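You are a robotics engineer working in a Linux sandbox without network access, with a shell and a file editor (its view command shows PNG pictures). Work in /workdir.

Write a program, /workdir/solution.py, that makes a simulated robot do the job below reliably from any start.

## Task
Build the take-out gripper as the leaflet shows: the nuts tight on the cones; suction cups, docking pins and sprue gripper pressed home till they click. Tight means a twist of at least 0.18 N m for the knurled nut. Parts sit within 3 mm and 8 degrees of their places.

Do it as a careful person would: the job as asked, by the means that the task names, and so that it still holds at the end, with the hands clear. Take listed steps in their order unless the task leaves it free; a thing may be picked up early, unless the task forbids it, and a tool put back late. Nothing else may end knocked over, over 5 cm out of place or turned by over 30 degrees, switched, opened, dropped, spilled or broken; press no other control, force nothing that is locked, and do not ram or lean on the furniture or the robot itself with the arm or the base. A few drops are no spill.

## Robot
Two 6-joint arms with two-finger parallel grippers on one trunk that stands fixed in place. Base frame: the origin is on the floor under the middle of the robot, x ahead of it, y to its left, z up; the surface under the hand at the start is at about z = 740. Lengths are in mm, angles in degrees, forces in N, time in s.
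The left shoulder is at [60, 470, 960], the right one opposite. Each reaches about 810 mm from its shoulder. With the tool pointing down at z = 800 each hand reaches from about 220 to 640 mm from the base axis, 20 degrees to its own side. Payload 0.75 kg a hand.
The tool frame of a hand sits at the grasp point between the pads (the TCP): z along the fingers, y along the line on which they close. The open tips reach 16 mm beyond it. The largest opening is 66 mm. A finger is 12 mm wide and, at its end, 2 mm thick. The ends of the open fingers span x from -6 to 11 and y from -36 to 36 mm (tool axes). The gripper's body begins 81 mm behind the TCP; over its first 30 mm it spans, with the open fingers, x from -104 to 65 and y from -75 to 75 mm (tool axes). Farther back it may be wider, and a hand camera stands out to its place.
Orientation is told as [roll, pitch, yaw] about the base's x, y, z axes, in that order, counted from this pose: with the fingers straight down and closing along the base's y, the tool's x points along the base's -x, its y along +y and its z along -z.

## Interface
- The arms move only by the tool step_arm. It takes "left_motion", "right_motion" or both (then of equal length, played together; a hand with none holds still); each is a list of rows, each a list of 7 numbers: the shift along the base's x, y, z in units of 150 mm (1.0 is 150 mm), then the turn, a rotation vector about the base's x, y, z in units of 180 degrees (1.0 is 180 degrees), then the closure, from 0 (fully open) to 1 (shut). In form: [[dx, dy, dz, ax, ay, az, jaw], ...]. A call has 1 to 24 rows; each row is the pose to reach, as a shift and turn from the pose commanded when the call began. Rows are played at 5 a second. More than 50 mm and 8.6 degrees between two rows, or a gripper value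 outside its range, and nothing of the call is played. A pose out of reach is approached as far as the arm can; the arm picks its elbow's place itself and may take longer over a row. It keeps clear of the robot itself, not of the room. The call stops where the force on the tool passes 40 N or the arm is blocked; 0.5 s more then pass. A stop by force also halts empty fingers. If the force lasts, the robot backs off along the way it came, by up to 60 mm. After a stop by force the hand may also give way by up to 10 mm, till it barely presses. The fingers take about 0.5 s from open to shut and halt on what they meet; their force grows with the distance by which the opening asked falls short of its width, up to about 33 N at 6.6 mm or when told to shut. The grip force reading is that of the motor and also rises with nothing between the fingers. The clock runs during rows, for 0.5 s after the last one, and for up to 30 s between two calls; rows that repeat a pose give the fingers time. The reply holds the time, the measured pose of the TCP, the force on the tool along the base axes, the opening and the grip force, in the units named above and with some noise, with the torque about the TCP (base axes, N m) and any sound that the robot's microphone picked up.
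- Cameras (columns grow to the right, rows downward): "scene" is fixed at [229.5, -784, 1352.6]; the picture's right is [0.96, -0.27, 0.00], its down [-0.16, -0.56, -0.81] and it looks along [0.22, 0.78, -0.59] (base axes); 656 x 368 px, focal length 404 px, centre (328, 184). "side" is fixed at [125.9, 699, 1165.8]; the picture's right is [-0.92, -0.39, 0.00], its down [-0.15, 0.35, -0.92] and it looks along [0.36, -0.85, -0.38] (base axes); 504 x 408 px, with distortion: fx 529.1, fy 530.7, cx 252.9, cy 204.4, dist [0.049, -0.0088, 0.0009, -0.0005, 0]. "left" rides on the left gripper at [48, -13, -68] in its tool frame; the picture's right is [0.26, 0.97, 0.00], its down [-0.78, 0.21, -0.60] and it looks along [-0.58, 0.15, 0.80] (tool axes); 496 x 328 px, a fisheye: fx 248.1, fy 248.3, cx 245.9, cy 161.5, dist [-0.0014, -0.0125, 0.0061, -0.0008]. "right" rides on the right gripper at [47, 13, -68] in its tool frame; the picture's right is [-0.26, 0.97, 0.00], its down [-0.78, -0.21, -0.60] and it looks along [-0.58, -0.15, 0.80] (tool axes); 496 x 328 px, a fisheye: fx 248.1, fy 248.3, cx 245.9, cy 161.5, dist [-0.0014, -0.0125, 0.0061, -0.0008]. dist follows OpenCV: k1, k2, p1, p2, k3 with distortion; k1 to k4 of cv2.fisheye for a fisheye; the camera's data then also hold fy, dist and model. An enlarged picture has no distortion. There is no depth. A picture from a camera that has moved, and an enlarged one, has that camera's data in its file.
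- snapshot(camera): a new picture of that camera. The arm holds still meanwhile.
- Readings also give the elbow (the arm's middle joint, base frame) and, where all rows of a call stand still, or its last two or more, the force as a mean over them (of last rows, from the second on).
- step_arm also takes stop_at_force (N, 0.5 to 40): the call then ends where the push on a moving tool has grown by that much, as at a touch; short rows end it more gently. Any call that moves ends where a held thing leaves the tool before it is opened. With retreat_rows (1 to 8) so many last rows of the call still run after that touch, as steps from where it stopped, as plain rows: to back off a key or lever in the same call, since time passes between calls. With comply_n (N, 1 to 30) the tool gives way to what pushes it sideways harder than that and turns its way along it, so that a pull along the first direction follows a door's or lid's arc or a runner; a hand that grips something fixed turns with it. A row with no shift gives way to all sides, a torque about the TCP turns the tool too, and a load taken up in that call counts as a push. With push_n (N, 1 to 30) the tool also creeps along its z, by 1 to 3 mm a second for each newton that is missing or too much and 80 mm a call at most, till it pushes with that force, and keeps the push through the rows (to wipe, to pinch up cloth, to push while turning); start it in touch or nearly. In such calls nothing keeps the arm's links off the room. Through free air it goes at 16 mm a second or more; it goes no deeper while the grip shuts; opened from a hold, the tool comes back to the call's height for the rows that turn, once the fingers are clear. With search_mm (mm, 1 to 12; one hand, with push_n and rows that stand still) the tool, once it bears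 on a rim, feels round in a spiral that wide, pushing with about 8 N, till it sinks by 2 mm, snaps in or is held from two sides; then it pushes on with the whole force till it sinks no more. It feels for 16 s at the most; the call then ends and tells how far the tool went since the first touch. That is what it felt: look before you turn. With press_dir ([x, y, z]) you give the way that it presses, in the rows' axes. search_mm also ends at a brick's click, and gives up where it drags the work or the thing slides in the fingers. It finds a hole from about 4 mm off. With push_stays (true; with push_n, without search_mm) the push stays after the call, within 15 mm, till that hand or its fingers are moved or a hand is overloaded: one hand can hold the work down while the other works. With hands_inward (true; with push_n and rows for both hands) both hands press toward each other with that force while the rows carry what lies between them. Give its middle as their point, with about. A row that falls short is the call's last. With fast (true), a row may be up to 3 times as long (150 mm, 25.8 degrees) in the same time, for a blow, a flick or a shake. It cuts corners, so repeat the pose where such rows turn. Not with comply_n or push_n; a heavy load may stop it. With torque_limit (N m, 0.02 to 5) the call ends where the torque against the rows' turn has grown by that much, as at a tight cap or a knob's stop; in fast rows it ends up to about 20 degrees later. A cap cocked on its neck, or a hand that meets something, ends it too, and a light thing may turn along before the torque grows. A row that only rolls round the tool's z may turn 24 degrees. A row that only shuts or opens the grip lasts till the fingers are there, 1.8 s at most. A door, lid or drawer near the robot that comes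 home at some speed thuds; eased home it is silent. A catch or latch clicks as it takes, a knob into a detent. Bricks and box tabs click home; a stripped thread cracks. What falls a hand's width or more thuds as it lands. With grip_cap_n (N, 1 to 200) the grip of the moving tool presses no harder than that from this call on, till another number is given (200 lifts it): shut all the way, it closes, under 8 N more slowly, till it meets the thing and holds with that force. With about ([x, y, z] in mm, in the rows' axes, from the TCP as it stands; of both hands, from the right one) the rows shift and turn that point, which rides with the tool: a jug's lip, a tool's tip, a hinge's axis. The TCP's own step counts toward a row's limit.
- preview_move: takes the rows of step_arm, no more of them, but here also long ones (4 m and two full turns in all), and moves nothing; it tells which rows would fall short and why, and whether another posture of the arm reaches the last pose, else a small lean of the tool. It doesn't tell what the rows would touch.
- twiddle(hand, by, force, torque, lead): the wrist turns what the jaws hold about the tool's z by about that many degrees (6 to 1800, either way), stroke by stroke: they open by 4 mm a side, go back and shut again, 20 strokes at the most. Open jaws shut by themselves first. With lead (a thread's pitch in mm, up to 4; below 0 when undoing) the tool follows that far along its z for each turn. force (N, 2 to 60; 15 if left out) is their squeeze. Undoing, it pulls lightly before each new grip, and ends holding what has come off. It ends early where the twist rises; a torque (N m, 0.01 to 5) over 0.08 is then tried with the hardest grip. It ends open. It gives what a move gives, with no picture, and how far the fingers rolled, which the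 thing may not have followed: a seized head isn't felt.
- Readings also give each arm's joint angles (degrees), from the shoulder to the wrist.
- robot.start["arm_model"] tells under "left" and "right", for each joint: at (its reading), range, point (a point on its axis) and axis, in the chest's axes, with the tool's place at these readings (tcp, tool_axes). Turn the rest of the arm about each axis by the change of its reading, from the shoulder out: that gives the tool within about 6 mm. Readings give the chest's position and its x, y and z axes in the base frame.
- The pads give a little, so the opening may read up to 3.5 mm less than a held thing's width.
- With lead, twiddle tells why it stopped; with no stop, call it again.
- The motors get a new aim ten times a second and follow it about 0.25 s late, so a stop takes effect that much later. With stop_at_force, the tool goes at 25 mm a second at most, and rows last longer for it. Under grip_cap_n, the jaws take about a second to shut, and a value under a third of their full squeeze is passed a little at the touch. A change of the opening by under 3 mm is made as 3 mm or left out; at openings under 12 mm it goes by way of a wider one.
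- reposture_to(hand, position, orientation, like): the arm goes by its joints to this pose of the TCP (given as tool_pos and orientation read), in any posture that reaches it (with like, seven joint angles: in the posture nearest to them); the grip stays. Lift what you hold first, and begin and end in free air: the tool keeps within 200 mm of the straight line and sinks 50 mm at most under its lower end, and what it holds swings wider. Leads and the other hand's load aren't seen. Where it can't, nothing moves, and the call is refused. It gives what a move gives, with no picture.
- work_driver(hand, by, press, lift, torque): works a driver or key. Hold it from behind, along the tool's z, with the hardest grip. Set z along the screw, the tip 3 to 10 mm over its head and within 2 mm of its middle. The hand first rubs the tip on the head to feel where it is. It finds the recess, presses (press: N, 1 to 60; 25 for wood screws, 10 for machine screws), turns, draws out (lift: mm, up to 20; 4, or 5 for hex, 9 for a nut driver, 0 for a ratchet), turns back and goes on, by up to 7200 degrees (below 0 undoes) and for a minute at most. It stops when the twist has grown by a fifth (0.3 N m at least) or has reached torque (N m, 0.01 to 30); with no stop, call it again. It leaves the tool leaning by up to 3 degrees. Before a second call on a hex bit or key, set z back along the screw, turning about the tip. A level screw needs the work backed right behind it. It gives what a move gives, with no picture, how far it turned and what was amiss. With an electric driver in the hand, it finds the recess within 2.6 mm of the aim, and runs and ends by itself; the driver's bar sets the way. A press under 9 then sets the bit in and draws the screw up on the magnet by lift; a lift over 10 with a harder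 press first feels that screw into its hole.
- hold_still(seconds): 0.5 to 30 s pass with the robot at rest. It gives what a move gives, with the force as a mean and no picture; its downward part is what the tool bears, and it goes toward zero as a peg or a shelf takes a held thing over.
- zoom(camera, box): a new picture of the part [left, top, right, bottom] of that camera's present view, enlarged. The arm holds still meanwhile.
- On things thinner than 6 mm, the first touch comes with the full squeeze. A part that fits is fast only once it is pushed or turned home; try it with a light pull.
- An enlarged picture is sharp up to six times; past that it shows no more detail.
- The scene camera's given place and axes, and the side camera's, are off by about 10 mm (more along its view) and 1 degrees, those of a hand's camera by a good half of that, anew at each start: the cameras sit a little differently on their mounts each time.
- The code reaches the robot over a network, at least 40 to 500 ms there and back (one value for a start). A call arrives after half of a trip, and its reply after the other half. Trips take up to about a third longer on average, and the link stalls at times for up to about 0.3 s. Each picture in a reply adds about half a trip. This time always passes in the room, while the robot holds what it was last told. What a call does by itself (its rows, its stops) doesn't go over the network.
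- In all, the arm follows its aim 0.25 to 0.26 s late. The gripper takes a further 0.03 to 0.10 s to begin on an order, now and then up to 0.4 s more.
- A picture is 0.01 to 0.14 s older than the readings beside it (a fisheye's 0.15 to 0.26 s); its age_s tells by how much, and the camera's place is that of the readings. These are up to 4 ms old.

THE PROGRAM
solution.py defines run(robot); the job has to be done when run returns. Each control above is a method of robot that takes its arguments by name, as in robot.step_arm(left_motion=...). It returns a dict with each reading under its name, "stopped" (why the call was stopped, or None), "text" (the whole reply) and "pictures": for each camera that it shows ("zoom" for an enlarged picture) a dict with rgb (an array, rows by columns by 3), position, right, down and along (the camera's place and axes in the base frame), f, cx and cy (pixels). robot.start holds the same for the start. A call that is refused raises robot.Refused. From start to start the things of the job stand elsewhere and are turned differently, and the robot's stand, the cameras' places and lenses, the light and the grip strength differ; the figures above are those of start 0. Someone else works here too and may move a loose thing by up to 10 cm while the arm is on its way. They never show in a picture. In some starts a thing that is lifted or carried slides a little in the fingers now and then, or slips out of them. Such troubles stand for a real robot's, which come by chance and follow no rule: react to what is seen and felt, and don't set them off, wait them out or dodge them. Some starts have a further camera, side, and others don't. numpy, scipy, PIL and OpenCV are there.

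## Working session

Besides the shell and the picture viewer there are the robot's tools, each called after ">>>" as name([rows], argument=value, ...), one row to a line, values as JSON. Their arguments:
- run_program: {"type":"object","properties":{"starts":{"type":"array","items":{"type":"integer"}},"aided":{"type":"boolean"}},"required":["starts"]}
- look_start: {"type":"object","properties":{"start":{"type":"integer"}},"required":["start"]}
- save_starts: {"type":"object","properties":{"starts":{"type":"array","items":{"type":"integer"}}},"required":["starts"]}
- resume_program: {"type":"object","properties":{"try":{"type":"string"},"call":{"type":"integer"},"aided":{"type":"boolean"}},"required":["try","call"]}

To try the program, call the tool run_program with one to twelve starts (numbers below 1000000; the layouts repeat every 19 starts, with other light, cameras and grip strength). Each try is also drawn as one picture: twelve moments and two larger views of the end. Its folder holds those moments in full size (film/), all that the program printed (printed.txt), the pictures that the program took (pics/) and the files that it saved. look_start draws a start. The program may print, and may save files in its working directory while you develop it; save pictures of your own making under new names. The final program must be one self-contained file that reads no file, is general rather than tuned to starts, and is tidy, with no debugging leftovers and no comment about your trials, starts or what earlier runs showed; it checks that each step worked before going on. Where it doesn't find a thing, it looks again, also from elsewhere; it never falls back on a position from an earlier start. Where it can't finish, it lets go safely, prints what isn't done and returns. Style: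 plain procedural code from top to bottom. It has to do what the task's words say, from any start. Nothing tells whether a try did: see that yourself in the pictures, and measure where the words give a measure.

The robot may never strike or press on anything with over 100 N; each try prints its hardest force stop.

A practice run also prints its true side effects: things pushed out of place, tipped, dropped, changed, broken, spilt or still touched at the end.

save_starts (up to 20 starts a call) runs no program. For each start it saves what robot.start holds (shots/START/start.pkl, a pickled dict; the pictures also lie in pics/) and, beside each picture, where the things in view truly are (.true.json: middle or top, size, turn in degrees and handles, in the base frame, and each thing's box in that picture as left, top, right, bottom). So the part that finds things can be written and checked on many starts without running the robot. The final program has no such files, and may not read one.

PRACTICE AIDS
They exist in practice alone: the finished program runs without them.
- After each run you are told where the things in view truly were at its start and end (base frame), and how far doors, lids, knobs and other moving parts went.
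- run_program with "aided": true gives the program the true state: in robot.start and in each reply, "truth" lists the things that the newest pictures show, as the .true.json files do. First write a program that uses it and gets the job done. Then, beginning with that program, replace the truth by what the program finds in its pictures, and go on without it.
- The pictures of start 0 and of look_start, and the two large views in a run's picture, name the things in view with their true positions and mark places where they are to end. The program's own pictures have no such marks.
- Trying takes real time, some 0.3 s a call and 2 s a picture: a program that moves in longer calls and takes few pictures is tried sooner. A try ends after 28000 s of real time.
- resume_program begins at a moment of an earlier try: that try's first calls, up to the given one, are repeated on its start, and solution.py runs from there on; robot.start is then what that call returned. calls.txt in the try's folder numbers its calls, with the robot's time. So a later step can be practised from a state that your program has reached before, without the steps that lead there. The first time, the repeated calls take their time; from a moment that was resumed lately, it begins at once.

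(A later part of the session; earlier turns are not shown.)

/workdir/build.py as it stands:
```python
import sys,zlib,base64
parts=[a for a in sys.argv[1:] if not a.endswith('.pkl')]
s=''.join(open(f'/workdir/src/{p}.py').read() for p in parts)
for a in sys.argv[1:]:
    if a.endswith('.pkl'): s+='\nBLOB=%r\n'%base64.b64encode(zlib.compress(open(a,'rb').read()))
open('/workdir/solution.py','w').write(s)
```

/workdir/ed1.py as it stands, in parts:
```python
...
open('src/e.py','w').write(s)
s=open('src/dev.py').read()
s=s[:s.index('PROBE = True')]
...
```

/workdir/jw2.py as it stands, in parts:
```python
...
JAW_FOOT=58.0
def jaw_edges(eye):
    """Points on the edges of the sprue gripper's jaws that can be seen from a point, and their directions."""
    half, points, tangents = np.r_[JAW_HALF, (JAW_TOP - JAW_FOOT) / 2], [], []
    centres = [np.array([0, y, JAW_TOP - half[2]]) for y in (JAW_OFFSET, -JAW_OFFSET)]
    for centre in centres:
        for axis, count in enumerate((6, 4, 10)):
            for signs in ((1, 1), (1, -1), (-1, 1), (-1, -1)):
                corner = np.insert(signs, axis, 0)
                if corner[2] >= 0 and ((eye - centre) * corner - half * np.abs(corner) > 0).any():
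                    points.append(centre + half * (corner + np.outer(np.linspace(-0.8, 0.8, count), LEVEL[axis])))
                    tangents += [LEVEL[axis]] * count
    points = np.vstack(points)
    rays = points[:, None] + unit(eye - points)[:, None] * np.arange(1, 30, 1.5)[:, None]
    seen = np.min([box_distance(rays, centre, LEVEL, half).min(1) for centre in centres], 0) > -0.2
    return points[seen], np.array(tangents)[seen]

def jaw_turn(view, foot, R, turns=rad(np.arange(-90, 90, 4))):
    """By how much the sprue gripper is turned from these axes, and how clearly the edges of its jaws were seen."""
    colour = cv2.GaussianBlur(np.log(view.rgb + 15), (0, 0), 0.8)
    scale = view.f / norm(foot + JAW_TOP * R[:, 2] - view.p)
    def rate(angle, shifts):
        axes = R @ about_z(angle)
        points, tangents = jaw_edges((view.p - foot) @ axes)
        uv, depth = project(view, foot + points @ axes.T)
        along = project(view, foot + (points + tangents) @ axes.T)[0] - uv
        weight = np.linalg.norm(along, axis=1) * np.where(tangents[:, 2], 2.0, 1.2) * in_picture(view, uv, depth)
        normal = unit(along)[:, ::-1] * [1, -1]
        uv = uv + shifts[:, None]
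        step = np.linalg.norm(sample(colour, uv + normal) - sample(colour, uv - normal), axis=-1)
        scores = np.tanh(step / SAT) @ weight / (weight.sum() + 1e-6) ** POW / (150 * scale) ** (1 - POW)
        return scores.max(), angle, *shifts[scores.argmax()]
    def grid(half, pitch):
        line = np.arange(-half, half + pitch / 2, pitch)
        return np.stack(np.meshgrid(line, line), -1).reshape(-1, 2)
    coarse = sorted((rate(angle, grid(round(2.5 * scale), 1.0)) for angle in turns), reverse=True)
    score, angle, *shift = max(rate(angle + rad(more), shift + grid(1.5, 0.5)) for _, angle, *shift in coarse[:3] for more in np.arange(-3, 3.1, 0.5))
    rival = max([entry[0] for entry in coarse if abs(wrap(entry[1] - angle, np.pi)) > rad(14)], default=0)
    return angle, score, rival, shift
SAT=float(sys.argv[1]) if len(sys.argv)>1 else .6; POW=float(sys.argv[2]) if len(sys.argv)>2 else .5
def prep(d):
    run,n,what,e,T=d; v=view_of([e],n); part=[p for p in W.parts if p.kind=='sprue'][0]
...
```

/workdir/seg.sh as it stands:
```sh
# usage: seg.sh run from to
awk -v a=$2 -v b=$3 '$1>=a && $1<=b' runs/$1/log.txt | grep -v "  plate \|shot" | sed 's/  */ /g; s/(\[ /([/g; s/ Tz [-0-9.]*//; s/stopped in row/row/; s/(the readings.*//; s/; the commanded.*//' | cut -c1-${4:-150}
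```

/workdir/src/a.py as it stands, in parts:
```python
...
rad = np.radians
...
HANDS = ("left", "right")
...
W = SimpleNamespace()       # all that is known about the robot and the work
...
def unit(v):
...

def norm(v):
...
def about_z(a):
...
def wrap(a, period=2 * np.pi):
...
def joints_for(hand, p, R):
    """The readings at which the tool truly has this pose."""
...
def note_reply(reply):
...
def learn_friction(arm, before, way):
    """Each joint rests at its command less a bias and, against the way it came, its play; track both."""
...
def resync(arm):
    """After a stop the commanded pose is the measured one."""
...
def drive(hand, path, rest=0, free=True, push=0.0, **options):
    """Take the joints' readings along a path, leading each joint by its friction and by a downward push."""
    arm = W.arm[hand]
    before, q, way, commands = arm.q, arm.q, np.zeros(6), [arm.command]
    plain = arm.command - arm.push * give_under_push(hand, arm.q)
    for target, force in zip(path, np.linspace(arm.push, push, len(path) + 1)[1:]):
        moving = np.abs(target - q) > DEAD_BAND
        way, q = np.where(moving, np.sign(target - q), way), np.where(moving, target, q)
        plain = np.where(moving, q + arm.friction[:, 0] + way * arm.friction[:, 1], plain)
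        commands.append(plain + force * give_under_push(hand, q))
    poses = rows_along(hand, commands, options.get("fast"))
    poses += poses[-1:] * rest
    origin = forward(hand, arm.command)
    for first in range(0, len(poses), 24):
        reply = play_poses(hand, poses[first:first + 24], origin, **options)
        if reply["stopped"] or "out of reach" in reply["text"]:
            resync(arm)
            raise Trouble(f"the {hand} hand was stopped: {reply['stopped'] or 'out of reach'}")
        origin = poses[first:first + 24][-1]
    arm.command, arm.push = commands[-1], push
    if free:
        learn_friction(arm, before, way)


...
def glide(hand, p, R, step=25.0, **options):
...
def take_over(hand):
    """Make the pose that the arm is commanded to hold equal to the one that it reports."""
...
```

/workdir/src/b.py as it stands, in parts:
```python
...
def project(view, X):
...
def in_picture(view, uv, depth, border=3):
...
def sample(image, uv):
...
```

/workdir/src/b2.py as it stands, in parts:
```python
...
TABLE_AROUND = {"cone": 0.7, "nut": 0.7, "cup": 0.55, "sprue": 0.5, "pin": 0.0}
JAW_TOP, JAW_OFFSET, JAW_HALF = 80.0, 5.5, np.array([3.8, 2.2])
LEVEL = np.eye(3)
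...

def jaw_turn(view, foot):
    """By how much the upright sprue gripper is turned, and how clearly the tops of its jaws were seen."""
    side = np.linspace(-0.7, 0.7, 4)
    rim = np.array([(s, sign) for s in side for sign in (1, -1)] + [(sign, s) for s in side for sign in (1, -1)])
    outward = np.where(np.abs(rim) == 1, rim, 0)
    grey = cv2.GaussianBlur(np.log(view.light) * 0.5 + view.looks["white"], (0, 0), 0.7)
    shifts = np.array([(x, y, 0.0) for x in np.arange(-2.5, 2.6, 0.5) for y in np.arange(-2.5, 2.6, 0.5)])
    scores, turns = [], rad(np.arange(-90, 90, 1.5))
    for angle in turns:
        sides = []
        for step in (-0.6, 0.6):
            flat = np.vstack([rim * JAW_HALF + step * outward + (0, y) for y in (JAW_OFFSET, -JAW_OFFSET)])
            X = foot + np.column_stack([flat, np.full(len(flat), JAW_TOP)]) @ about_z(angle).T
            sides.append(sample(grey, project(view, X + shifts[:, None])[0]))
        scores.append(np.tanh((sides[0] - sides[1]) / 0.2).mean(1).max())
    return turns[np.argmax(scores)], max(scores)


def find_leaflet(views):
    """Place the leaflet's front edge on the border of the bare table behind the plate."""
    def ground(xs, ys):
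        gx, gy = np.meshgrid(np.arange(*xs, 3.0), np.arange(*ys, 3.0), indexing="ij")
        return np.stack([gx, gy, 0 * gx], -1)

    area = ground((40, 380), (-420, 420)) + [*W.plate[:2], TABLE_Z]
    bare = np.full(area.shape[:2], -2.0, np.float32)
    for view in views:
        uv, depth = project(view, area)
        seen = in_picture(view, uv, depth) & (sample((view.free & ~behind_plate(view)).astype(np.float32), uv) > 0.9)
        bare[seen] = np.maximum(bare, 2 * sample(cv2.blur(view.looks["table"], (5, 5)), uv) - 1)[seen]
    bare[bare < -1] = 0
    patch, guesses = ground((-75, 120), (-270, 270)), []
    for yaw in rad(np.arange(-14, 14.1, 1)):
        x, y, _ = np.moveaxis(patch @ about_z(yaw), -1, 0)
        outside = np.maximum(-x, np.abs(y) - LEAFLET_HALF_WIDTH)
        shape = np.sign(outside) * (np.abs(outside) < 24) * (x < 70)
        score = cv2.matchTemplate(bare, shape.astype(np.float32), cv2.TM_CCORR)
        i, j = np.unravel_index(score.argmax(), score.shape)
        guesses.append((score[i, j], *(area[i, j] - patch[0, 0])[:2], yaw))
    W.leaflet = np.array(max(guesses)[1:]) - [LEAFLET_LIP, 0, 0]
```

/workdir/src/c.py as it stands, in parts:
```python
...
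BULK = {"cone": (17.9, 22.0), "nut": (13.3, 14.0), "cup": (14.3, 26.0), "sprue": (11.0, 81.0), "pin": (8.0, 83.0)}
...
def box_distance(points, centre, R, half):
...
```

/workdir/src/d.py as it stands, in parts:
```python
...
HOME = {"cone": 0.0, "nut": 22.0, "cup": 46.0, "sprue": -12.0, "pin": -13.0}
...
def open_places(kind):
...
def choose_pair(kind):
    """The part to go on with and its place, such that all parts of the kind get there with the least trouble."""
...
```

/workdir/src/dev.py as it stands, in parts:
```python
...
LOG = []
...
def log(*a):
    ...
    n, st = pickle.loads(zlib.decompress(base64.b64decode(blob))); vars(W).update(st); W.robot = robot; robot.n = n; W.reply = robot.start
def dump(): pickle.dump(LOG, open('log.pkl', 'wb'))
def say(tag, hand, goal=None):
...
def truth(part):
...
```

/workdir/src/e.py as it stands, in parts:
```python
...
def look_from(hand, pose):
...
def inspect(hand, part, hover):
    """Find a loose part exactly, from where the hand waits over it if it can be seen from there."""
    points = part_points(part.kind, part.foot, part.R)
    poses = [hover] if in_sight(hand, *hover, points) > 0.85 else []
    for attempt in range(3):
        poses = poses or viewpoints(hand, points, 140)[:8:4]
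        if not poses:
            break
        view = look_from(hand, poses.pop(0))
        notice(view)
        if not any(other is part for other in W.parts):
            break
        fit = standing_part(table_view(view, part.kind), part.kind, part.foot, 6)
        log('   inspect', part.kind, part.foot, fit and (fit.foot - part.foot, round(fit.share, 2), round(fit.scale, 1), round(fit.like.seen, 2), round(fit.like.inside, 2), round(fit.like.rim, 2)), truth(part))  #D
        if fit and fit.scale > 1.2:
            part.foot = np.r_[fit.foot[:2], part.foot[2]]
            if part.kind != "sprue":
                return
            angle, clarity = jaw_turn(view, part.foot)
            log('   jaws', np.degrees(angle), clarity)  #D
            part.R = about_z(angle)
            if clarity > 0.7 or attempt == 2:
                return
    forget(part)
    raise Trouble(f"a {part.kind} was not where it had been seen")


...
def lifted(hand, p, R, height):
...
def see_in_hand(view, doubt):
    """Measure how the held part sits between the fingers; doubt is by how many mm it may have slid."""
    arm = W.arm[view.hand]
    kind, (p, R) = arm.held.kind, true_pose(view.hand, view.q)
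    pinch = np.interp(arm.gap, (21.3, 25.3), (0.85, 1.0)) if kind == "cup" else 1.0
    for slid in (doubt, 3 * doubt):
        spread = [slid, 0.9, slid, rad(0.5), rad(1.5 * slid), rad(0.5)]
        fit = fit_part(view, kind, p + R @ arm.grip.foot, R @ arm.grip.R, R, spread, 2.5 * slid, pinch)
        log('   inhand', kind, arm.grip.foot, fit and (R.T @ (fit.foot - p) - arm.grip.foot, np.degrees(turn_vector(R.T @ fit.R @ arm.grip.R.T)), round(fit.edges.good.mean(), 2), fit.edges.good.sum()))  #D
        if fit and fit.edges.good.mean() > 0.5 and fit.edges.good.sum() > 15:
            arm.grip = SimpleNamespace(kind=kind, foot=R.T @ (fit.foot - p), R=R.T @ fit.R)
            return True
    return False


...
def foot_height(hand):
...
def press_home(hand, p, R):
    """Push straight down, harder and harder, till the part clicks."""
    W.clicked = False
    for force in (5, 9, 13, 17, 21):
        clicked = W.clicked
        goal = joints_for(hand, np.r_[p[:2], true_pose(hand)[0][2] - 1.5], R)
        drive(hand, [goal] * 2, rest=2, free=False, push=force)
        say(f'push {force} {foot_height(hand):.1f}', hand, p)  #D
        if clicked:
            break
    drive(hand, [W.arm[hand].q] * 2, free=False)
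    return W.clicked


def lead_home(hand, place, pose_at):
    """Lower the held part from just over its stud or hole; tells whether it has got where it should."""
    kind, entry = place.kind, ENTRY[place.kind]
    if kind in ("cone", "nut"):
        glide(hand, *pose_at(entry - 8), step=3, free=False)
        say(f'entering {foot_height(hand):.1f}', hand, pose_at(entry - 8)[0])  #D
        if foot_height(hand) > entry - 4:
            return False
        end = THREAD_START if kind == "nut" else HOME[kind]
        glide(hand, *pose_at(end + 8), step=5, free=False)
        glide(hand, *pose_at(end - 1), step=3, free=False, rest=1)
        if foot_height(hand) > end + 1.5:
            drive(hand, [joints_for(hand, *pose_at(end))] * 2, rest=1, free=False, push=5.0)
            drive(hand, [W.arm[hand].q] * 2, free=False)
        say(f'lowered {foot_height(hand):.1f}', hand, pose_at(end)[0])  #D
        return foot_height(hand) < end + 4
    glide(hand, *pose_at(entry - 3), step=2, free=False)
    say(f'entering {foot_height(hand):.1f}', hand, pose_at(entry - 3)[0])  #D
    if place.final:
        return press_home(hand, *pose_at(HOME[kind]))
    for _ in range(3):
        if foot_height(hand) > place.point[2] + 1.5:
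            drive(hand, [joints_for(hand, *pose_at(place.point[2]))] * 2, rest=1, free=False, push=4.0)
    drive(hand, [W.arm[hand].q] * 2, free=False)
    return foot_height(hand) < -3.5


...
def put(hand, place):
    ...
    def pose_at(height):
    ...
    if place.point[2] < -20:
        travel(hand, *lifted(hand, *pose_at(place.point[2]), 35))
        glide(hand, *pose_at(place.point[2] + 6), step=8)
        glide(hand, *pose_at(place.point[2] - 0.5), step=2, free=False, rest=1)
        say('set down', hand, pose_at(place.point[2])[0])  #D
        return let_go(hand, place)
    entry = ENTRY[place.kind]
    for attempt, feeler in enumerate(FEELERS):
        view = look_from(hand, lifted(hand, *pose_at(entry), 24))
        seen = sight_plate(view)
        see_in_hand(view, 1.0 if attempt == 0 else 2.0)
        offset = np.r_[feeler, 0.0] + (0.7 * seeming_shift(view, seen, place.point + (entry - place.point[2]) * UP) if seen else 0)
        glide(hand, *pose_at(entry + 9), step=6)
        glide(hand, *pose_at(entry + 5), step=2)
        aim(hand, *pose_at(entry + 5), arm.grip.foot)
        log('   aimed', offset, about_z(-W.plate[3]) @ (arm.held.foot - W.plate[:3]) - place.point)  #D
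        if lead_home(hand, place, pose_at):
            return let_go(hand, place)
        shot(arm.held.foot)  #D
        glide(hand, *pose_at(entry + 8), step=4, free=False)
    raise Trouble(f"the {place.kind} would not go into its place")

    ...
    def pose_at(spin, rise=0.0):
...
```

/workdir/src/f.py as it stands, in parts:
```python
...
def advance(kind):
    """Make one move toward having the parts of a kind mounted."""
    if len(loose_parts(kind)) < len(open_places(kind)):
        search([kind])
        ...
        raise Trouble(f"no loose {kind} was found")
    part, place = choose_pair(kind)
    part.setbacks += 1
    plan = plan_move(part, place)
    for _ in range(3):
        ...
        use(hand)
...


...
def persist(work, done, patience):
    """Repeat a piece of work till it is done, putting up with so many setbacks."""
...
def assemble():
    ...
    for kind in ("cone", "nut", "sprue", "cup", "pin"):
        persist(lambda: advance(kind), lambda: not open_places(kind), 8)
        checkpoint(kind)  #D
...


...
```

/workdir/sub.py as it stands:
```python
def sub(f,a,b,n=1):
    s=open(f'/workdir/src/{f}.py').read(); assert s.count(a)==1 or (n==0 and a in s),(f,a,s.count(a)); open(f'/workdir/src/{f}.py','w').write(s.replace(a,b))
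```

```bash
cd /workdir; cat > ed2.py <<'EOF'
from sub import sub
s=open('src/b2.py').read()
a=s.index("def jaw_turn("); b=s.index("def find_leaflet(")
s=s[:a]+'''def jaw_edges(eye):
    """Points on those edges of the sprue gripper's jaws that can be seen from a point, and their directions."""
    points, tangents = [], []
    for centre in JAW_CENTRES:
        for axis, count in enumerate((6, 4, 10)):
            for signs in ((1, 1), (1, -1), (-1, 1), (-1, -1)):
                corner = np.insert(signs, axis, 0)
                if corner[2] >= 0 and ((eye - centre) * corner > JAW_HALF * np.abs(corner)).any():
                    points.append(centre + JAW_HALF * (corner + np.outer(np.linspace(-0.8, 0.8, count), LEVEL[axis])))
                    tangents += [LEVEL[axis]] * count
    points = np.vstack(points)
    rays = points[:, None] + unit(eye - points)[:, None] * np.arange(1, 30, 1.5)[:, None]
    seen = np.min([box_distance(rays, centre, LEVEL, JAW_HALF).min(1) for centre in JAW_CENTRES], 0) > -0.2
    return points[seen], np.array(tangents)[seen]


def jaw_turn(view, foot, R):
    """By how much the sprue gripper is turned from these axes, and whether that was plain to see."""
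    colour = cv2.GaussianBlur(np.log(view.rgb + 15), (0, 0), 0.8)
    scale = view.f / norm(foot + BULK["sprue"][1] * R[:, 2] - view.p)

    def rate(angle, middle, half, pitch):
        line, axes = np.arange(-half, half + pitch / 2, pitch), R @ about_z(angle)
        shifts = middle + np.stack(np.meshgrid(line, line), -1).reshape(-1, 2)
        points, tangents = jaw_edges((view.p - foot) @ axes)
        uv, depth = project(view, foot + points @ axes.T)
        along = project(view, foot + (points + tangents) @ axes.T)[0] - uv
        length = np.linalg.norm(along, axis=1) * np.where(tangents[:, 2], 2.0, 1.2) * in_picture(view, uv, depth)
        normal, uv = unit(along)[:, ::-1] * [1, -1], uv + shifts[:, None]
        step = np.linalg.norm(sample(colour, uv + normal) - sample(colour, uv - normal), axis=-1)
        scores = np.tanh(step / 0.6) @ length / np.sqrt(150 * scale * length.sum() + 1)
        return scores.max(), angle, tuple(shifts[scores.argmax()])

    coarse = sorted((rate(angle, 0, round(2.5 * scale), 1.0) for angle in rad(np.arange(-90, 90, 4))), reverse=True)
    score, angle, _ = max(rate(angle + more, shift, 1.5, 0.5)
                          for _, angle, shift in coarse[:3] for more in rad(np.arange(-3, 3.1, 0.5)))
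    return angle, score > max(entry[0] for entry in coarse if abs(wrap(entry[1] - angle, np.pi)) > rad(14)) + 0.055


'''+s[b:]
s=s.replace("JAW_TOP, JAW_OFFSET, JAW_HALF = 80.0, 5.5, np.array([3.8, 2.2])","JAW_CENTRES, JAW_HALF = np.array([[0, 5.5, 69.0], [0, -5.5, 69.0]]), np.array([3.8, 2.2, 11.0])")
open('src/b2.py','w').write(s)
sub('e','''            angle, clarity = jaw_turn(view, part.foot)
            log('   jaws', np.degrees(angle), clarity)  #D
            part.R = about_z(angle)
            if clarity > 0.7 or attempt == 2:''','''            angle, plain = jaw_turn(view, part.foot, LEVEL)
            log('   jaws', np.degrees(angle), plain)  #D
            part.R = about_z(angle)
            if plain or attempt == 2:''')
sub('e','''        spread = [slid, 0.9, slid, rad(0.5), rad(1.5 * slid), rad(0.5)]''','''        spread = [slid, 0.9, slid, rad(0.5), rad((3.0 if kind == "cup" else 1.5) * slid), rad(0.5)]''')
sub('e','''            arm.grip = SimpleNamespace(kind=kind, foot=R.T @ (fit.foot - p), R=R.T @ fit.R)
            return True''','''            angle, plain = jaw_turn(view, fit.foot, fit.R) if kind == "sprue" else (0.0, False)
            if kind == 'sprue': log('   jaws', np.degrees(angle), plain, truth(arm.held))  #D
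            arm.grip = SimpleNamespace(kind=kind, foot=R.T @ (fit.foot - p), R=R.T @ fit.R @ about_z(angle * plain))
            return True''')
sub('a','''    if free:
        learn_friction(arm, before, way)''','''    DRIVES.append((W.robot.n, hand, before, np.array(commands), path[-1], arm.q, way, free, push, arm.friction.copy(), rest, bool(arm.held)))  #D
    if free:
        learn_friction(arm, before, way)''')
sub('dev',"def dump(): pickle.dump(LOG, open('log.pkl', 'wb'))","DRIVES = []\ndef dump(): pickle.dump(LOG, open('log.pkl', 'wb')); pickle.dump(DRIVES, open('drives.pkl', 'wb'))")
sub('f','''        persist(lambda: advance(kind)''','''        if ONLY and kind not in ONLY: continue  #D
        persist(lambda: advance(kind)''')
open('src/dev.py','a').write('''ONLY = ("sprue", "cup", "pin")
def seek(hand, place, pose_at):
    arm = W.arm[hand]; f0 = arm.held.foot.copy(); t0 = W.reply['time_s']
    r = W.robot.step_arm(**{hand + '_motion': [[0.0] * 6 + [arm.jaw]] * 2}, push_n=8, search_mm=4, press_dir=[0, 0, -1]); note_reply(r)
    log('   SEEK', place.kind, 'moved', arm.held.foot - f0, 'h %.1f' % foot_height(hand), 'dt %.0f' % (r['time_s'] - t0), r['stopped'], [l for l in r['text'].split('\\n') if not l.startswith(('left', 'right', 'chest', 'time_s'))], r[hand + '_contact_force'])
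    resync(arm); W.sought = True
''')
# experiment
sub('e','''    if place.final:
        return press_home(hand, *pose_at(HOME[kind]))''','''    for force in (4, 7):
        if foot_height(hand) > entry - 2.5:
            drive(hand, [joints_for(hand, *pose_at(foot_height(hand) - 1.5))] * 2, rest=2, free=False, push=force)
            say(f'nudge {force} {foot_height(hand):.1f}', hand, pose_at(entry)[0])  #D
    if foot_height(hand) > entry - 2.5: seek(hand, place, pose_at)  #D
    if foot_height(hand) > entry - 2.5:
        return False
    if place.final:
        return W.clicked or press_home(hand, *pose_at(HOME[kind]))''')
sub('e','''    W.clicked = False
    for force in (5, 9, 13, 17, 21):''','''    for force in (5, 9, 13, 17, 21):''')
sub('e','''    glide(hand, *pose_at(entry - 3), step=2, free=False)
''','''    W.clicked = False
    glide(hand, *pose_at(entry - 3), step=2, free=False)
''')
sub('e','''        glide(hand, *pose_at(entry + 9), step=6)
''','''        if attempt == 0: offset = offset + 2.2 * about_z(W.robot.n)[:, 0]  #D
        glide(hand, *pose_at(entry + 9), step=6)
''')
sub('e','''    view = look_from(hand, lifted(hand, *pose_at(entry), 24))
''','''    view = look_from(hand, lifted(hand, *pose_at(entry), 24))
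        if getattr(W, 'sought', 0): take_over(hand); W.sought = False; log('   lag after', np.round(np.degrees(arm.friction[:, 0]), 2).tolist())  #D
''')
sub('f','''    part, place = choose_pair(kind)
''','''    part, place = choose_pair(kind)
    if getattr(W, 'sought', 0): [take_over(h) for h in HANDS]; W.sought = False  #D
''')
sub('f','''        persist(lambda: advance(kind), lambda: not open_places(kind), 8)''','''        persist(lambda: advance(kind), lambda: not open_places(kind), 8 if not ONLY else 3)''')
EOF
python3 ed2.py; python3 build.py a b b2 c d e dev f; python3 -c "import solution"
```

```text
(no output)
```

>>> run_program(starts=[39,41,42,44,46,47], aided=true)

```text
start 39: the program ran to its end; ended at 614 s after 390 calls; force stops 0; side effects: none; picture: runs/014_start39/film.png
truly, at the start (base frame, mm): stand-off cone middle [251.0, 343.0, 751.0], turned 173.0 degrees; stand-off cone middle [388.0, 299.0, 751.0], turned 169.0 degrees; stand-off cone middle [315.0, 227.0, 751.0], turned 123.0 degrees; stand-off cone middle [456.0, 275.0, 751.0], turned 7.0 degrees; knurled nut middle [382.0, 448.0, 747.0], turned -163.0 degrees; suction cup middle [367.0, -71.0, 753.0], turned -23.0 degrees; knurled nut middle [505.0, 141.0, 747.0], turned -120.0 degrees; suction cup middle [510.0, -14.0, 753.0], turned 2.0 degrees; knurled nut middle [306.0, 343.0, 747.0], turned 57.0 degrees; suction cup middle [442.0, -4.0, 753.0], turned 154.0 degrees; knurled nut middle [464.0, 379.0, 747.0], turned -118.0 degrees; suction cup middle [219.0, -33.0, 753.0], turned 49.0 degrees; docking pin middle [270.0, 60.0, 786.0], turned -90.0 degrees; docking pin middle [270.0, 0.0, 786.0], turned -90.0 degrees; sprue gripper middle [339.0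, -165.0, 780.0], turned 59.0 degrees; leaflet middle [690.0, 75.0, 873.0], turned -95.0 degrees
truly, at the end (base frame, mm): stand-off cone middle [251.0, 343.0, 751.0], turned 173.0 degrees; stand-off cone middle [388.0, 299.0, 751.0], turned 169.0 degrees; stand-off cone middle [315.0, 227.0, 751.0], turned 123.0 degrees; stand-off cone middle [456.0, 275.0, 751.0], turned 7.0 degrees; knurled nut middle [382.0, 448.0, 747.0], turned -163.0 degrees; suction cup middle [363.0, 183.0, 849.0], turned -4.0 degrees; knurled nut middle [505.0, 141.0, 747.0], turned -120.0 degrees; suction cup middle [447.0, 96.0, 849.0], turned 3.0 degrees; knurled nut middle [306.0, 343.0, 747.0], turned 57.0 degrees; suction cup middle [363.0, 96.0, 849.0], turned 137.0 degrees; knurled nut middle [464.0, 379.0, 747.0], turned -118.0 degrees; suction cup middle [447.0, 183.0, 849.0], turned 178.0 degrees; docking pin middle [405.0, 39.0, 819.0], turned -81.0 degrees; docking pin middle [405.0, 240.0, 819.0], turned -62.0 degrees; sprue gripper middle [405.0, 140.0, 818.0], turned -90.0 degrees

start 41: the program ran to its end; ended at 613 s after 417 calls; force stops 0; side effects: none; picture: runs/014_start41/film.png
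truly, at the start (base frame, mm): stand-off cone middle [412.0, 290.0, 751.0], turned 104.0 degrees; stand-off cone middle [392.0, -89.0, 751.0], turned 42.0 degrees; stand-off cone middle [659.0, 273.0, 751.0], turned 78.0 degrees; stand-off cone middle [614.0, 63.0, 751.0], turned -69.0 degrees; knurled nut middle [401.0, 201.0, 747.0], turned -132.0 degrees; suction cup middle [461.0, -209.0, 753.0], turned 97.0 degrees; knurled nut middle [416.0, 44.0, 747.0], turned 92.0 degrees; suction cup middle [484.0, -371.0, 753.0], turned 27.0 degrees; knurled nut middle [347.0, -8.0, 747.0], turned -147.0 degrees; suction cup middle [320.0, -113.0, 753.0], turned 120.0 degrees; knurled nut middle [564.0, 158.0, 747.0], turned 67.0 degrees; suction cup middle [618.0, -141.0, 753.0], turned 150.0 degrees; docking pin middle [370.0, -140.0, 786.0], turned -90.0 degrees; docking pin middle [370.0, -200.0, 786.0], turned -90.0 degrees; sprue gripper middle [641.0, -278.0, 780.0], turned 104.0 degrees
truly, at the end (base frame, mm): stand-off cone middle [412.0, 290.0, 751.0], turned 104.0 degrees; stand-off cone middle [392.0, -89.0, 751.0], turned 42.0 degrees; stand-off cone middle [659.0, 273.0, 751.0], turned 78.0 degrees; stand-off cone middle [614.0, 63.0, 751.0], turned -69.0 degrees; knurled nut middle [401.0, 201.0, 747.0], turned -132.0 degrees; suction cup middle [547.0, -17.0, 849.0], turned 14.0 degrees; knurled nut middle [416.0, 44.0, 747.0], turned 92.0 degrees; suction cup middle [463.0, -16.0, 849.0], turned 78.0 degrees; knurled nut middle [347.0, -8.0, 747.0], turned -147.0 degrees; suction cup middle [463.0, -104.0, 849.0], turned 160.0 degrees; knurled nut middle [564.0, 158.0, 747.0], turned 67.0 degrees; suction cup middle [547.0, -104.0, 849.0], turned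 -165.0 degrees; docking pin middle [504.0, 40.0, 819.0], turned -72.0 degrees; docking pin middle [503.0, -161.0, 819.0], turned -99.0 degrees; sprue gripper middle [505.0, -60.0, 818.0], turned 89.0 degrees

start 42: the program ran to its end; ended at 476 s after 389 calls; force stops 1, the hardest at 42 N; side effects: tg nipper is still touched; picture: runs/014_start42/film.png
truly, at the start (base frame, mm): stand-off cone middle [458.0, 188.0, 751.0], turned 76.0 degrees; stand-off cone middle [264.0, 92.0, 751.0], turned -52.0 degrees; stand-off cone middle [381.0, 213.0, 751.0], turned -10.0 degrees; stand-off cone middle [600.0, 185.0, 751.0], turned -89.0 degrees; knurled nut middle [357.0, 131.0, 747.0], turned 118.0 degrees; suction cup middle [356.0, -15.0, 753.0], turned 0.0 degrees; knurled nut middle [298.0, -3.0, 747.0], turned -54.0 degrees; suction cup middle [462.0, -386.0, 753.0], turned -97.0 degrees; knurled nut middle [412.0, 78.0, 747.0], turned -115.0 degrees; suction cup middle [534.0, -254.0, 753.0], turned 87.0 degrees; knurled nut middle [571.0, 4.0, 747.0], turned -172.0 degrees; suction cup middle [376.0, -339.0, 753.0], turned 142.0 degrees; docking pin middle [320.0, -140.0, 786.0], turned -90.0 degrees; docking pin middle [320.0, -200.0, 786.0], turned -90.0 degrees; sprue gripper middle [472.0, -292.0, 780.0], turned -98.0 degrees; leaflet middle [748.0, -104.0, 873.0], turned -84.0 degrees
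truly, at the end (base frame, mm): stand-off cone middle [458.0, 188.0, 751.0], turned 76.0 degrees; stand-off cone middle [264.0, 92.0, 751.0], turned -52.0 degrees; stand-off cone middle [381.0, 213.0, 751.0], turned -10.0 degrees; stand-off cone middle [600.0, 185.0, 751.0], turned -89.0 degrees; knurled nut middle [357.0, 131.0, 747.0], turned 118.0 degrees; suction cup middle [356.0, -15.0, 753.0], turned 0.0 degrees; knurled nut middle [298.0, -3.0, 747.0], turned -54.0 degrees; suction cup middle [462.0, -386.0, 753.0], turned -97.0 degrees; knurled nut middle [412.0, 78.0, 747.0], turned -115.0 degrees; suction cup middle [534.0, -254.0, 753.0], turned 87.0 degrees; knurled nut middle [571.0, 4.0, 747.0], turned -172.0 degrees; suction cup middle [376.0, -339.0, 753.0], turned 142.0 degrees; docking pin middle [320.0, -140.0, 786.0], turned -90.0 degrees; docking pin middle [320.0, -200.0, 786.0], turned -90.0 degrees; sprue gripper middle [289.0, -493.0, 1002.0], turned -123.0 degrees
Not finished: the sprue would not go into its place

start 44: the program ran to its end; ended at 584 s after 328 calls; force stops 0; side effects: none; picture: runs/014_start44/film.png
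truly, at the start (base frame, mm): stand-off cone middle [360.0, 166.0, 751.0], turned 100.0 degrees; stand-off cone middle [457.0, -206.0, 751.0], turned 0.0 degrees; stand-off cone middle [206.0, 59.0, 751.0], turned 174.0 degrees; stand-off cone middle [457.0, -67.0, 751.0], turned 150.0 degrees; knurled nut middle [294.0, 247.0, 747.0], turned -146.0 degrees; suction cup middle [454.0, -425.0, 753.0], turned -175.0 degrees; knurled nut middle [471.0, 167.0, 747.0], turned -77.0 degrees; suction cup middle [312.0, -384.0, 753.0], turned 54.0 degrees; knurled nut middle [222.0, -35.0, 747.0], turned 8.0 degrees; suction cup middle [304.0, 26.0, 753.0], turned -1.0 degrees; knurled nut middle [222.0, 183.0, 747.0], turned -5.0 degrees; suction cup middle [273.0, -228.0, 753.0], turned 1.0 degrees; docking pin middle [220.0, -190.0, 786.0], turned -90.0 degrees; docking pin middle [220.0, -250.0, 786.0], turned -90.0 degrees; sprue gripper middle [371.0, -272.0, 780.0], turned -79.0 degrees; leaflet middle [641.0, -153.0, 873.0], turned -95.0 degrees
truly, at the end (base frame, mm): stand-off cone middle [360.0, 166.0, 751.0], turned 100.0 degrees; stand-off cone middle [457.0, -206.0, 751.0], turned 0.0 degrees; stand-off cone middle [206.0, 59.0, 751.0], turned 174.0 degrees; stand-off cone middle [457.0, -67.0, 751.0], turned 150.0 degrees; knurled nut middle [294.0, 247.0, 747.0], turned -146.0 degrees; suction cup middle [397.0, -67.0, 849.0], turned -130.0 degrees; knurled nut middle [471.0, 167.0, 747.0], turned -77.0 degrees; suction cup middle [397.0, -154.0, 849.0], turned 74.0 degrees; knurled nut middle [222.0, -35.0, 747.0], turned 8.0 degrees; suction cup middle [313.0, -67.0, 849.0], turned 17.0 degrees; knurled nut middle [222.0, 183.0, 747.0], turned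 -5.0 degrees; suction cup middle [313.0, -154.0, 849.0], turned 23.0 degrees; docking pin middle [355.0, -210.0, 819.0], turned 141.0 degrees; docking pin middle [355.0, -10.0, 818.0], turned 155.0 degrees; sprue gripper middle [355.0, -110.0, 818.0], turned -89.0 degrees

start 46: the program crashed; ended at 467 s after 267 calls; force stops 5, the hardest at 44 N; side effects: none; picture: runs/014_start46/film.png
truly, at the start (base frame, mm): stand-off cone middle [490.0, 152.0, 751.0], turned 1.0 degrees; stand-off cone middle [580.0, 208.0, 751.0], turned 108.0 degrees; stand-off cone middle [547.0, -39.0, 751.0], turned 152.0 degrees; stand-off cone middle [478.0, 59.0, 751.0], turned -4.0 degrees; knurled nut middle [332.0, 171.0, 747.0], turned 75.0 degrees; suction cup middle [570.0, -292.0, 753.0], turned -53.0 degrees; knurled nut middle [360.0, -38.0, 747.0], turned 35.0 degrees; suction cup middle [395.0, -362.0, 753.0], turned 84.0 degrees; knurled nut middle [407.0, 131.0, 747.0], turned -70.0 degrees; suction cup middle [514.0, -248.0, 753.0], turned 105.0 degrees; knurled nut middle [299.0, -110.0, 747.0], turned 45.0 degrees; suction cup middle [414.0, -308.0, 753.0], turned -146.0 degrees; docking pin middle [320.0, -190.0, 786.0], turned -90.0 degrees; docking pin middle [320.0, -250.0, 786.0], turned -90.0 degrees; sprue gripper middle [373.0, -102.0, 780.0], turned -147.0 degrees
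truly, at the end (base frame, mm): stand-off cone middle [490.0, 152.0, 751.0], turned 1.0 degrees; stand-off cone middle [580.0, 208.0, 751.0], turned 108.0 degrees; stand-off cone middle [547.0, -39.0, 751.0], turned 151.0 degrees; stand-off cone middle [478.0, 59.0, 751.0], turned -4.0 degrees; knurled nut middle [332.0, 171.0, 747.0], turned 75.0 degrees; suction cup middle [497.0, -154.0, 849.0], turned -37.0 degrees; knurled nut middle [360.0, -38.0, 747.0], turned 35.0 degrees; suction cup middle [413.0, -154.0, 849.0], turned 105.0 degrees; knurled nut middle [407.0, 131.0, 747.0], turned -70.0 degrees; suction cup middle [582.0, 154.0, 753.0], turned 167.0 degrees; knurled nut middle [299.0, -110.0, 747.0], turned 45.0 degrees; suction cup middle [413.0, -67.0, 849.0], turned -115.0 degrees; docking pin middle [320.0, -190.0, 786.0], turned -90.0 degrees; docking pin middle [320.0, -250.0, 786.0], turned -90.0 degrees; sprue gripper middle [455.0, -110.0, 818.0], turned -89.0 degrees; leaflet middle [741.0, -80.0, 873.0], turned -91.0 degrees
Not finished: the right hand was stopped: stopped in row 5 (right hand): the force on the tool passed its limit at 41 N (the readings are from after the stop); the commanded pose is now the measured one
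Traceback (most recent call last):
  File "solution.py", line 1810, in run
    park(hand)
    ~~~~^^^^^^
  File "solution.py", line 986, in park
    travel(hand, p, attitude(bearing(hand, p), rad(10)), rest=0)
    ~~~~~~^^^^^^^^^^^^^^^^^^^^^^^^^^^^^^^^^^^^^^^^^^^^^^^^^^^^^^
  File "solution.py", line 980, in travel
    drive(hand, best[1], rest=rest)
    ~~~~~^^^^^^^^^^^^^^^^^^^^^^^^^^
  File "solution.py", line 242, in drive
    raise Trouble(f"the {hand} hand was stopped: {reply['stopped'] or 'out of reach'}")
<run_path>.Trouble: the right hand was stopped: stopped in row 4 (right hand): the force on the tool passed its limit at 40 N (the readings are from after the stop); the commanded pose is now the measured one

start 47: the program ran to its end; ended at 605 s after 381 calls; force stops 0; side effects: none; picture: runs/014_start47/film.png
truly, at the start (base frame, mm): stand-off cone middle [398.0, 73.0, 751.0], turned -40.0 degrees; stand-off cone middle [346.0, 161.0, 751.0], turned 7.0 degrees; stand-off cone middle [423.0, 359.0, 751.0], turned 72.0 degrees; stand-off cone middle [478.0, 189.0, 751.0], turned -124.0 degrees; knurled nut middle [597.0, -109.0, 747.0], turned -126.0 degrees; suction cup middle [351.0, -72.0, 753.0], turned 30.0 degrees; knurled nut middle [419.0, 135.0, 747.0], turned -11.0 degrees; suction cup middle [477.0, -398.0, 753.0], turned 16.0 degrees; knurled nut middle [408.0, 209.0, 747.0], turned -37.0 degrees; suction cup middle [467.0, -246.0, 753.0], turned -136.0 degrees; knurled nut middle [592.0, 101.0, 747.0], turned -130.0 degrees; suction cup middle [587.0, -193.0, 753.0], turned -101.0 degrees; docking pin middle [370.0, -140.0, 786.0], turned -90.0 degrees; docking pin middle [370.0, -200.0, 786.0], turned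 -90.0 degrees; sprue gripper middle [328.0, 62.0, 780.0], turned -106.0 degrees
truly, at the end (base frame, mm): stand-off cone middle [398.0, 73.0, 751.0], turned -40.0 degrees; stand-off cone middle [346.0, 161.0, 751.0], turned 7.0 degrees; stand-off cone middle [423.0, 359.0, 751.0], turned 72.0 degrees; stand-off cone middle [478.0, 189.0, 751.0], turned -124.0 degrees; knurled nut middle [597.0, -109.0, 747.0], turned -126.0 degrees; suction cup middle [547.0, -103.0, 849.0], turned 41.0 degrees; knurled nut middle [419.0, 135.0, 747.0], turned -11.0 degrees; suction cup middle [463.0, -103.0, 849.0], turned 44.0 degrees; knurled nut middle [408.0, 209.0, 747.0], turned -37.0 degrees; suction cup middle [463.0, -16.0, 849.0], turned -114.0 degrees; knurled nut middle [592.0, 101.0, 747.0], turned -130.0 degrees; suction cup middle [547.0, -16.0, 849.0], turned -162.0 degrees; docking pin middle [505.0, 39.0, 819.0], turned -63.0 degrees; docking pin middle [505.0, -160.0, 819.0], turned -99.0 degrees; sprue gripper middle [505.0, -60.0, 818.0], turned -93.0 degrees
```

```bash
cd /workdir; grep -h "SEEK" runs/014*/log.txt | sed 's/  */ /g' | cut -c1-260 | head -40
```

```text
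 83 166 SEEK sprue moved [-0.8 0.8 -1.6] h -2.5 dt 17 None ['the right tool went since the first touch: [-0.1, 1.3, -1.4]'] [-0.3, -1.3, 9.7]
 141 253 SEEK cup moved [ 2.2 0.7 -8.3] h 47.2 dt 12 stopped in row 2 (left hand): it sank and bears again, or is held from two sides; the commanded pose is now the measured one ['the left tool went since the first touch: [3.0, 0.6, -8.3]', 'stopped in row 2 (
 191 330 SEEK cup moved [-1.9 -0.9 -1.1] h 54.2 dt 17 None ['the right tool went since the first touch: [-1.9, -0.7, -1.1]'] [-4.9, -6.7, 9.9]
 239 396 SEEK cup moved [ 1.4 0.5 -8.9] h 46.4 dt 7 stopped in row 2 (left hand): it sank and bears again, or is held from two sides; the commanded pose is now the measured one ['the left tool went since the first touch: [1.0, 0.7, -9.0]', 'stopped in row 2 (l
 275 454 SEEK cup moved [-3.6 -0.3 -8.2] h 46.7 dt 10 stopped in row 2 (left hand): it sank and bears again, or is held from two sides; the commanded pose is now the measured one ['the left tool went since the first touch: [-2.9, -0.5, -8.1]', 'stopped in row 
 295 483 SEEK cup moved [-2.9 1.4 -8.4] h 47.8 dt 8 stopped in row 2 (left hand): it sank and bears again, or is held from two sides; the commanded pose is now the measured one ['the left tool went since the first touch: [-3.3, 1.9, -8.3]', 'stopped in row 2 (
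 361 579 SEEK pin moved [ 2.9 1.3 -9.9] h -10.6 dt 18 stopped in row 2 (left hand): it sank and bears again, or is held from two sides; the commanded pose is now the measured one ['the left tool went since the first touch: [3.0, 1.8, -9.8]', 'stopped in row 2 
 103 161 SEEK cup moved [ 0.3 1.5 -9. ] h 47.5 dt 5 stopped in row 2 (right hand): it sank and bears again, or is held from two sides; the commanded pose is now the measured one ['the right tool went since the first touch: [0.2, 1.2, -9.0]', 'stopped in row 2 
 150 235 SEEK cup moved [ 2. 2.1 -2.4] h 53.5 dt 17 None ['the right tool went since the first touch: [1.9, 2.2, -2.4]'] [8.5, 10.0, 7.8]
 172 263 SEEK cup moved [ 0.6 0.4 -7.5] h 46.8 dt 4 stopped in row 2 (right hand): it sank and bears again, or is held from two sides; the commanded pose is now the measured one ['the right tool went since the first touch: [0.1, 0.1, -6.6]', 'stopped in row 2 
 194 294 SEEK cup moved [-1.3 -1.2 -8.9] h 47.2 dt 6 stopped in row 2 (right hand): it sank and bears again, or is held from two sides; the commanded pose is now the measured one ['the right tool went since the first touch: [-1.4, -1.5, -8.7]', 'stopped in row
 216 336 SEEK cup moved [ 2.2 -1.1 -10. ] h 46.1 dt 18 stopped in row 2 (right hand): it sank and bears again, or is held from two sides; the commanded pose is now the measured one ['the right tool went since the first touch: [2.3, -0.8, -9.9]', 'stopped in ro
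 270 410 SEEK cup moved [ 3.5 3.1 -6. ] h 49.2 dt 7 stopped in row 2 (right hand): it sank and bears again, or is held from two sides; the commanded pose is now the measured one ['the right tool went since the first touch: [3.2, 3.0, -6.2]', 'stopped in row 2 
 320 486 SEEK cup moved [ 2.7 2.2 -2.4] h 53.1 dt 17 None ['the right tool went since the first touch: [3.0, 2.1, -2.4]'] [10.1, 7.8, 7.3]
 101 189 SEEK cup moved [-0.3 -1. -1.3] h 54.2 dt 17 None ['the right tool went since the first touch: [-0.1, -1.1, -1.3]'] [7.4, 7.9, 9.1]
 149 264 SEEK cup moved [-1. 0.6 -8.5] h 47.0 dt 8 stopped in row 2 (right hand): it sank and bears again, or is held from two sides; the commanded pose is now the measured one ['the right tool went since the first touch: [-0.3, 1.0, -8.7]', 'stopped in row 2 
 187 332 SEEK cup moved [ -1.6 -2.7 -10.2] h 45.5 dt 13 stopped in row 2 (left hand): it sank and bears again, or is held from two sides; the commanded pose is now the measured one ['the left tool went since the first touch: [-1.4, -2.9, -10.3]', 'stopped in r
 225 394 SEEK cup moved [-1.8 -0.3 -8.4] h 46.4 dt 7 stopped in row 2 (right hand): it sank and bears again, or is held from two sides; the commanded pose is now the measured one ['the right tool went since the first touch: [-1.3, 0.0, -8.7]', 'stopped in row 
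 278 490 SEEK pin moved [ 0.5 0.9 -2.1] h -2.5 dt 17 None ['the right tool went since the first touch: [0.7, 1.0, -2.1]'] [-0.9, -0.6, 8.4]
 317 565 SEEK pin moved [ 1. 2.6 -2.8] h -3.9 dt 17 None ['the right tool went since the first touch: [1.0, 2.3, -2.8]'] [5.7, 7.4, 7.6]
 95 186 SEEK cup moved [ 3.6 6.9 -9.3] h 46.1 dt 13 stopped in row 2 (right hand): it sank and bears again, or is held from two sides; the commanded pose is now the measured one ['the right tool went since the first touch: [4.2, 7.2, -9.2]', 'stopped in row 2 
 146 267 SEEK cup moved [ 4.7 2.8 -8.3] h 47.9 dt 10 stopped in row 2 (right hand): it sank and bears again, or is held from two sides; the commanded pose is now the measured one ['the right tool went since the first touch: [4.9, 2.7, -8.2]', 'stopped in row 2
 181 326 SEEK cup moved [-3.8 -1.5 -9.8] h 47.4 dt 10 stopped in row 2 (right hand): it sank and bears again, or is held from two sides; the commanded pose is now the measured one ['the right tool went since the first touch: [-3.6, -1.4, -9.8]', 'stopped in ro
 215 391 SEEK cup moved [ 4.7 4.9 -5.4] h 50.4 dt 16 stopped in row 2 (right hand): it sank and bears again, or is held from two sides; the commanded pose is now the measured one ['the right tool went since the first touch: [4.8, 4.8, -5.3]', 'stopped in row 2
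 98 176 SEEK cup moved [-0. 1.4 -9.4] h 46.5 dt 9 stopped in row 2 (right hand): it sank and bears again, or is held from two sides; the commanded pose is now the measured one ['the right tool went since the first touch: [-0.3, 1.4, -9.2]', 'stopped in row 2 (
 147 244 SEEK cup moved [ 0.5 0.2 -7. ] h 47.1 dt 4 stopped in row 2 (right hand): it sank and bears again, or is held from two sides; the commanded pose is now the measured one ['the right tool went since the first touch: [0.5, 0.4, -6.6]', 'stopped in row 2 
 199 320 SEEK cup moved [ 1. 1. -6.9] h 48.8 dt 7 stopped in row 2 (right hand): it sank and bears again, or is held from two sides; the commanded pose is now the measured one ['the right tool went since the first touch: [1.2, 0.7, -7.0]', 'stopped in row 2 (r
 221 354 SEEK cup moved [-0.8 2.6 -9.1] h 46.7 dt 7 stopped in row 2 (right hand): it sank and bears again, or is held from two sides; the commanded pose is now the measured one ['the right tool went since the first touch: [-0.8, 2.2, -9.1]', 'stopped in row 2
 243 389 SEEK cup moved [-3.6 -1.4 -9.3] h 46.6 dt 8 stopped in row 2 (right hand): it sank and bears again, or is held from two sides; the commanded pose is now the measured one ['the right tool went since the first touch: [-3.0, -1.4, -9.1]', 'stopped in row
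 350 561 SEEK pin moved [-0.8 0.1 -3.1] h -3.3 dt 17 None ['the left tool went since the first touch: [0.0, -0.8, -2.9]'] [-3.4, 4.5, 9.1]
```

```bash
cd /workdir; ./seg.sh 014_start42 55 135 140 | head -70
```

```text
 55 93 down err [-1.5 0.9 0.2] F [ 0.5 0.4 -1.8] gap 33.8
 56 94 shut err [-1.1 1.6 0.3] F [0.8 1.5 0.5] gap 20.9
 59 97 inhand sprue [ 2.1 -0. 39.2] (([2.1, 1.7, 1.6]), ([-0.2, 0.9, 0. ]), (0.4), (20))
 59 97 inhand sprue [ 2.1 -0. 39.2] (([0.7, 0.6, 9.2]), ([-0.1, 0.5, 0. ]), (0.49), (31))
 61 100 inhand sprue [ 2.1 -0. 39.2] (([1.8, 0.8, 0.3]), ([0. , 1.6, -0. ]), (0.24), (15))
 61 100 inhand sprue [ 2.1 -0. 39.2] (([3.9, 1.2, 4.3]), ([-0. , 5.4, 0. ]), (0.36), (20))
 68 110 aimed [-0.3 -2.3 -0. ] [-5.6 -0.3 15. ]
 69 112 entering -3.4 err [-4.1 2.7 -0.4] F [-2.6 -0.2 26.3] gap 20.9
 70 113 push 5 -10.6 err [-4.8 2.6 1.4] F [ 0.4 4.7 25.6] gap 20.9
 71 114 push 9 -13.5 err [-4.2 2.8 -1.5] F [-5.3 -3. 33.3] gap 20.9
 72 116 push 13 -14.7 err [-4.3 2.7 -2.7] F [ 3.2 9.1 34.5] gap 20.9
 73 117 push 17 -22.1 err [ -5.6 2.1 -10.2] F [-10. -4. 35.5] gap 18.4
 74 117 !! [] row 3 (right hand): the force on the tool passed its limit at 42 N 
 74 118 TROUBLE the right hand was stopped: row 3 (right hand): the force on the tool passed its limit at 42 N 
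 78 122 inhand sprue [ 2.1 -0. 39.2] (([-1.2, -0.1, -1.3]), ([-0.1, -0.4, -0. ]), (0.34), (23))
 78 122 inhand sprue [ 2.1 -0. 39.2] (([-2.8, -1.3, -3.4]), ([-0.1, -0.7, -0. ]), (0.49), (31))
 85 130 aimed [-1.7 1. 0.1] [-0.3 1.5 12.9]
 86 131 entering -3.8 err [-3. -1.8 -0.9] F [-6.9 -6.5 -0.3] gap 18.4
 87 132 push 5 -13.2 err [-4.4 -4.5 -1.3] F [-3.3 -2.6 0.7] gap 18.4
 88 134 push 9 -21.7 err [-3.2 -4.5 -9.8] F [4.1 4.2 9.7] gap 18.4
 89 135 push 13 -21.9 err [ -3.2 -4.4 -10.1] F [-7.8 -7.1 18.3] gap 18.4
 90 136 push 17 -21.9 err [ -3.2 -4.4 -10.1] F [-4.4 -6.7 20.8] gap 18.4
 91 138 push 21 -22.0 err [ -3.2 -4.3 -10.1] F [-2.5 -3.9 25.5] gap 18.4
 96 142 inhand sprue [ 2.1 -0. 39.2] (([-1.6, -0.3, -3.1]), ([-0.1, -0.6, -0. ]), (0.38), (25))
 96 142 inhand sprue [ 2.1 -0. 39.2] (([-6.8, -0.3, -7.7]), ([-0. , -9.9, -0. ]), (0.33), (19))
 103 150 aimed [ 0.1 -0.1 0.2] [ 0.2 -1.1 13.1]
 104 151 entering -4.4 err [-2.2 0.6 -1.6] F [ 0.5 -0.5 -1. ] gap 18.4
 105 152 push 5 -10.7 err [ 0.2 -2.5 1.1] F [-1.5 -0.4 1.2] gap 18.4
 106 153 push 9 -21.9 err [ -0.8 -3.3 -10.2] F [0.1 0. 4.4] gap 18.4
 107 155 push 13 -22.0 err [ -0.8 -3.3 -10.3] F [4.4 2.4 7.2] gap 18.4
 108 156 push 17 -22.2 err [ -0.9 -3.3 -10.5] F [-4. -5.8 19.8] gap 18.4
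 109 158 push 21 -22.2 err [ -0.9 -3.3 -10.5] F [-1.8 -3.5 22.4] gap 18.4
 114 162 inhand sprue [ 2.1 -0. 39.2] (([-1.4, -0.2, -3.4]), ([-0. , -0.4, -0. ]), (0.46), (30))
 114 162 inhand sprue [ 2.1 -0. 39.2] (([-7.8, -2.2, -10.1]), ([0.6, -8. , 0.1]), (0.49), (31))
 121 169 aimed [ 1.8 -0.2 0.3] [ 3.7 -0.8 14. ]
 122 171 entering -2.3 err [0.1 0.5 0.4] F [-2.4 -1.2 0.2] gap 18.4
 123 172 nudge 4 -7.0 err [-1. -0. -7.4] F [0.7 1.3 1.2] gap 18.4
 124 173 push 5 -15.9 err [-2. -3.2 -4.3] F [0.6 0.9 0.6] gap 18.4
 125 175 push 9 -22.1 err [ -2.2 -3.1 -10.4] F [-3.7 -5.2 8.2] gap 18.4
 126 176 push 13 -22.3 err [ -2.1 -3.1 -10.6] F [-3. -4.3 16.2] gap 18.4
 127 178 push 17 -22.4 err [ -2. -3. -10.7] F [-4.6 -6.3 22.4] gap 18.4
 128 179 push 21 -22.4 err [ -2. -3. -10.7] F [-5.5 -6.9 24.7] gap 18.4
 133 183 inhand sprue [ 2.1 -0. 39.2] (([-0.7, 0.1, -4. ]), ([-0. , 0.1, -0. ]), (0.37), (22))
 133 183 inhand sprue [ 2.1 -0. 39.2] (([-6.6, -0.2, -7.2]), ([0. , -9.4, 0. ]), (0.33), (18))
```

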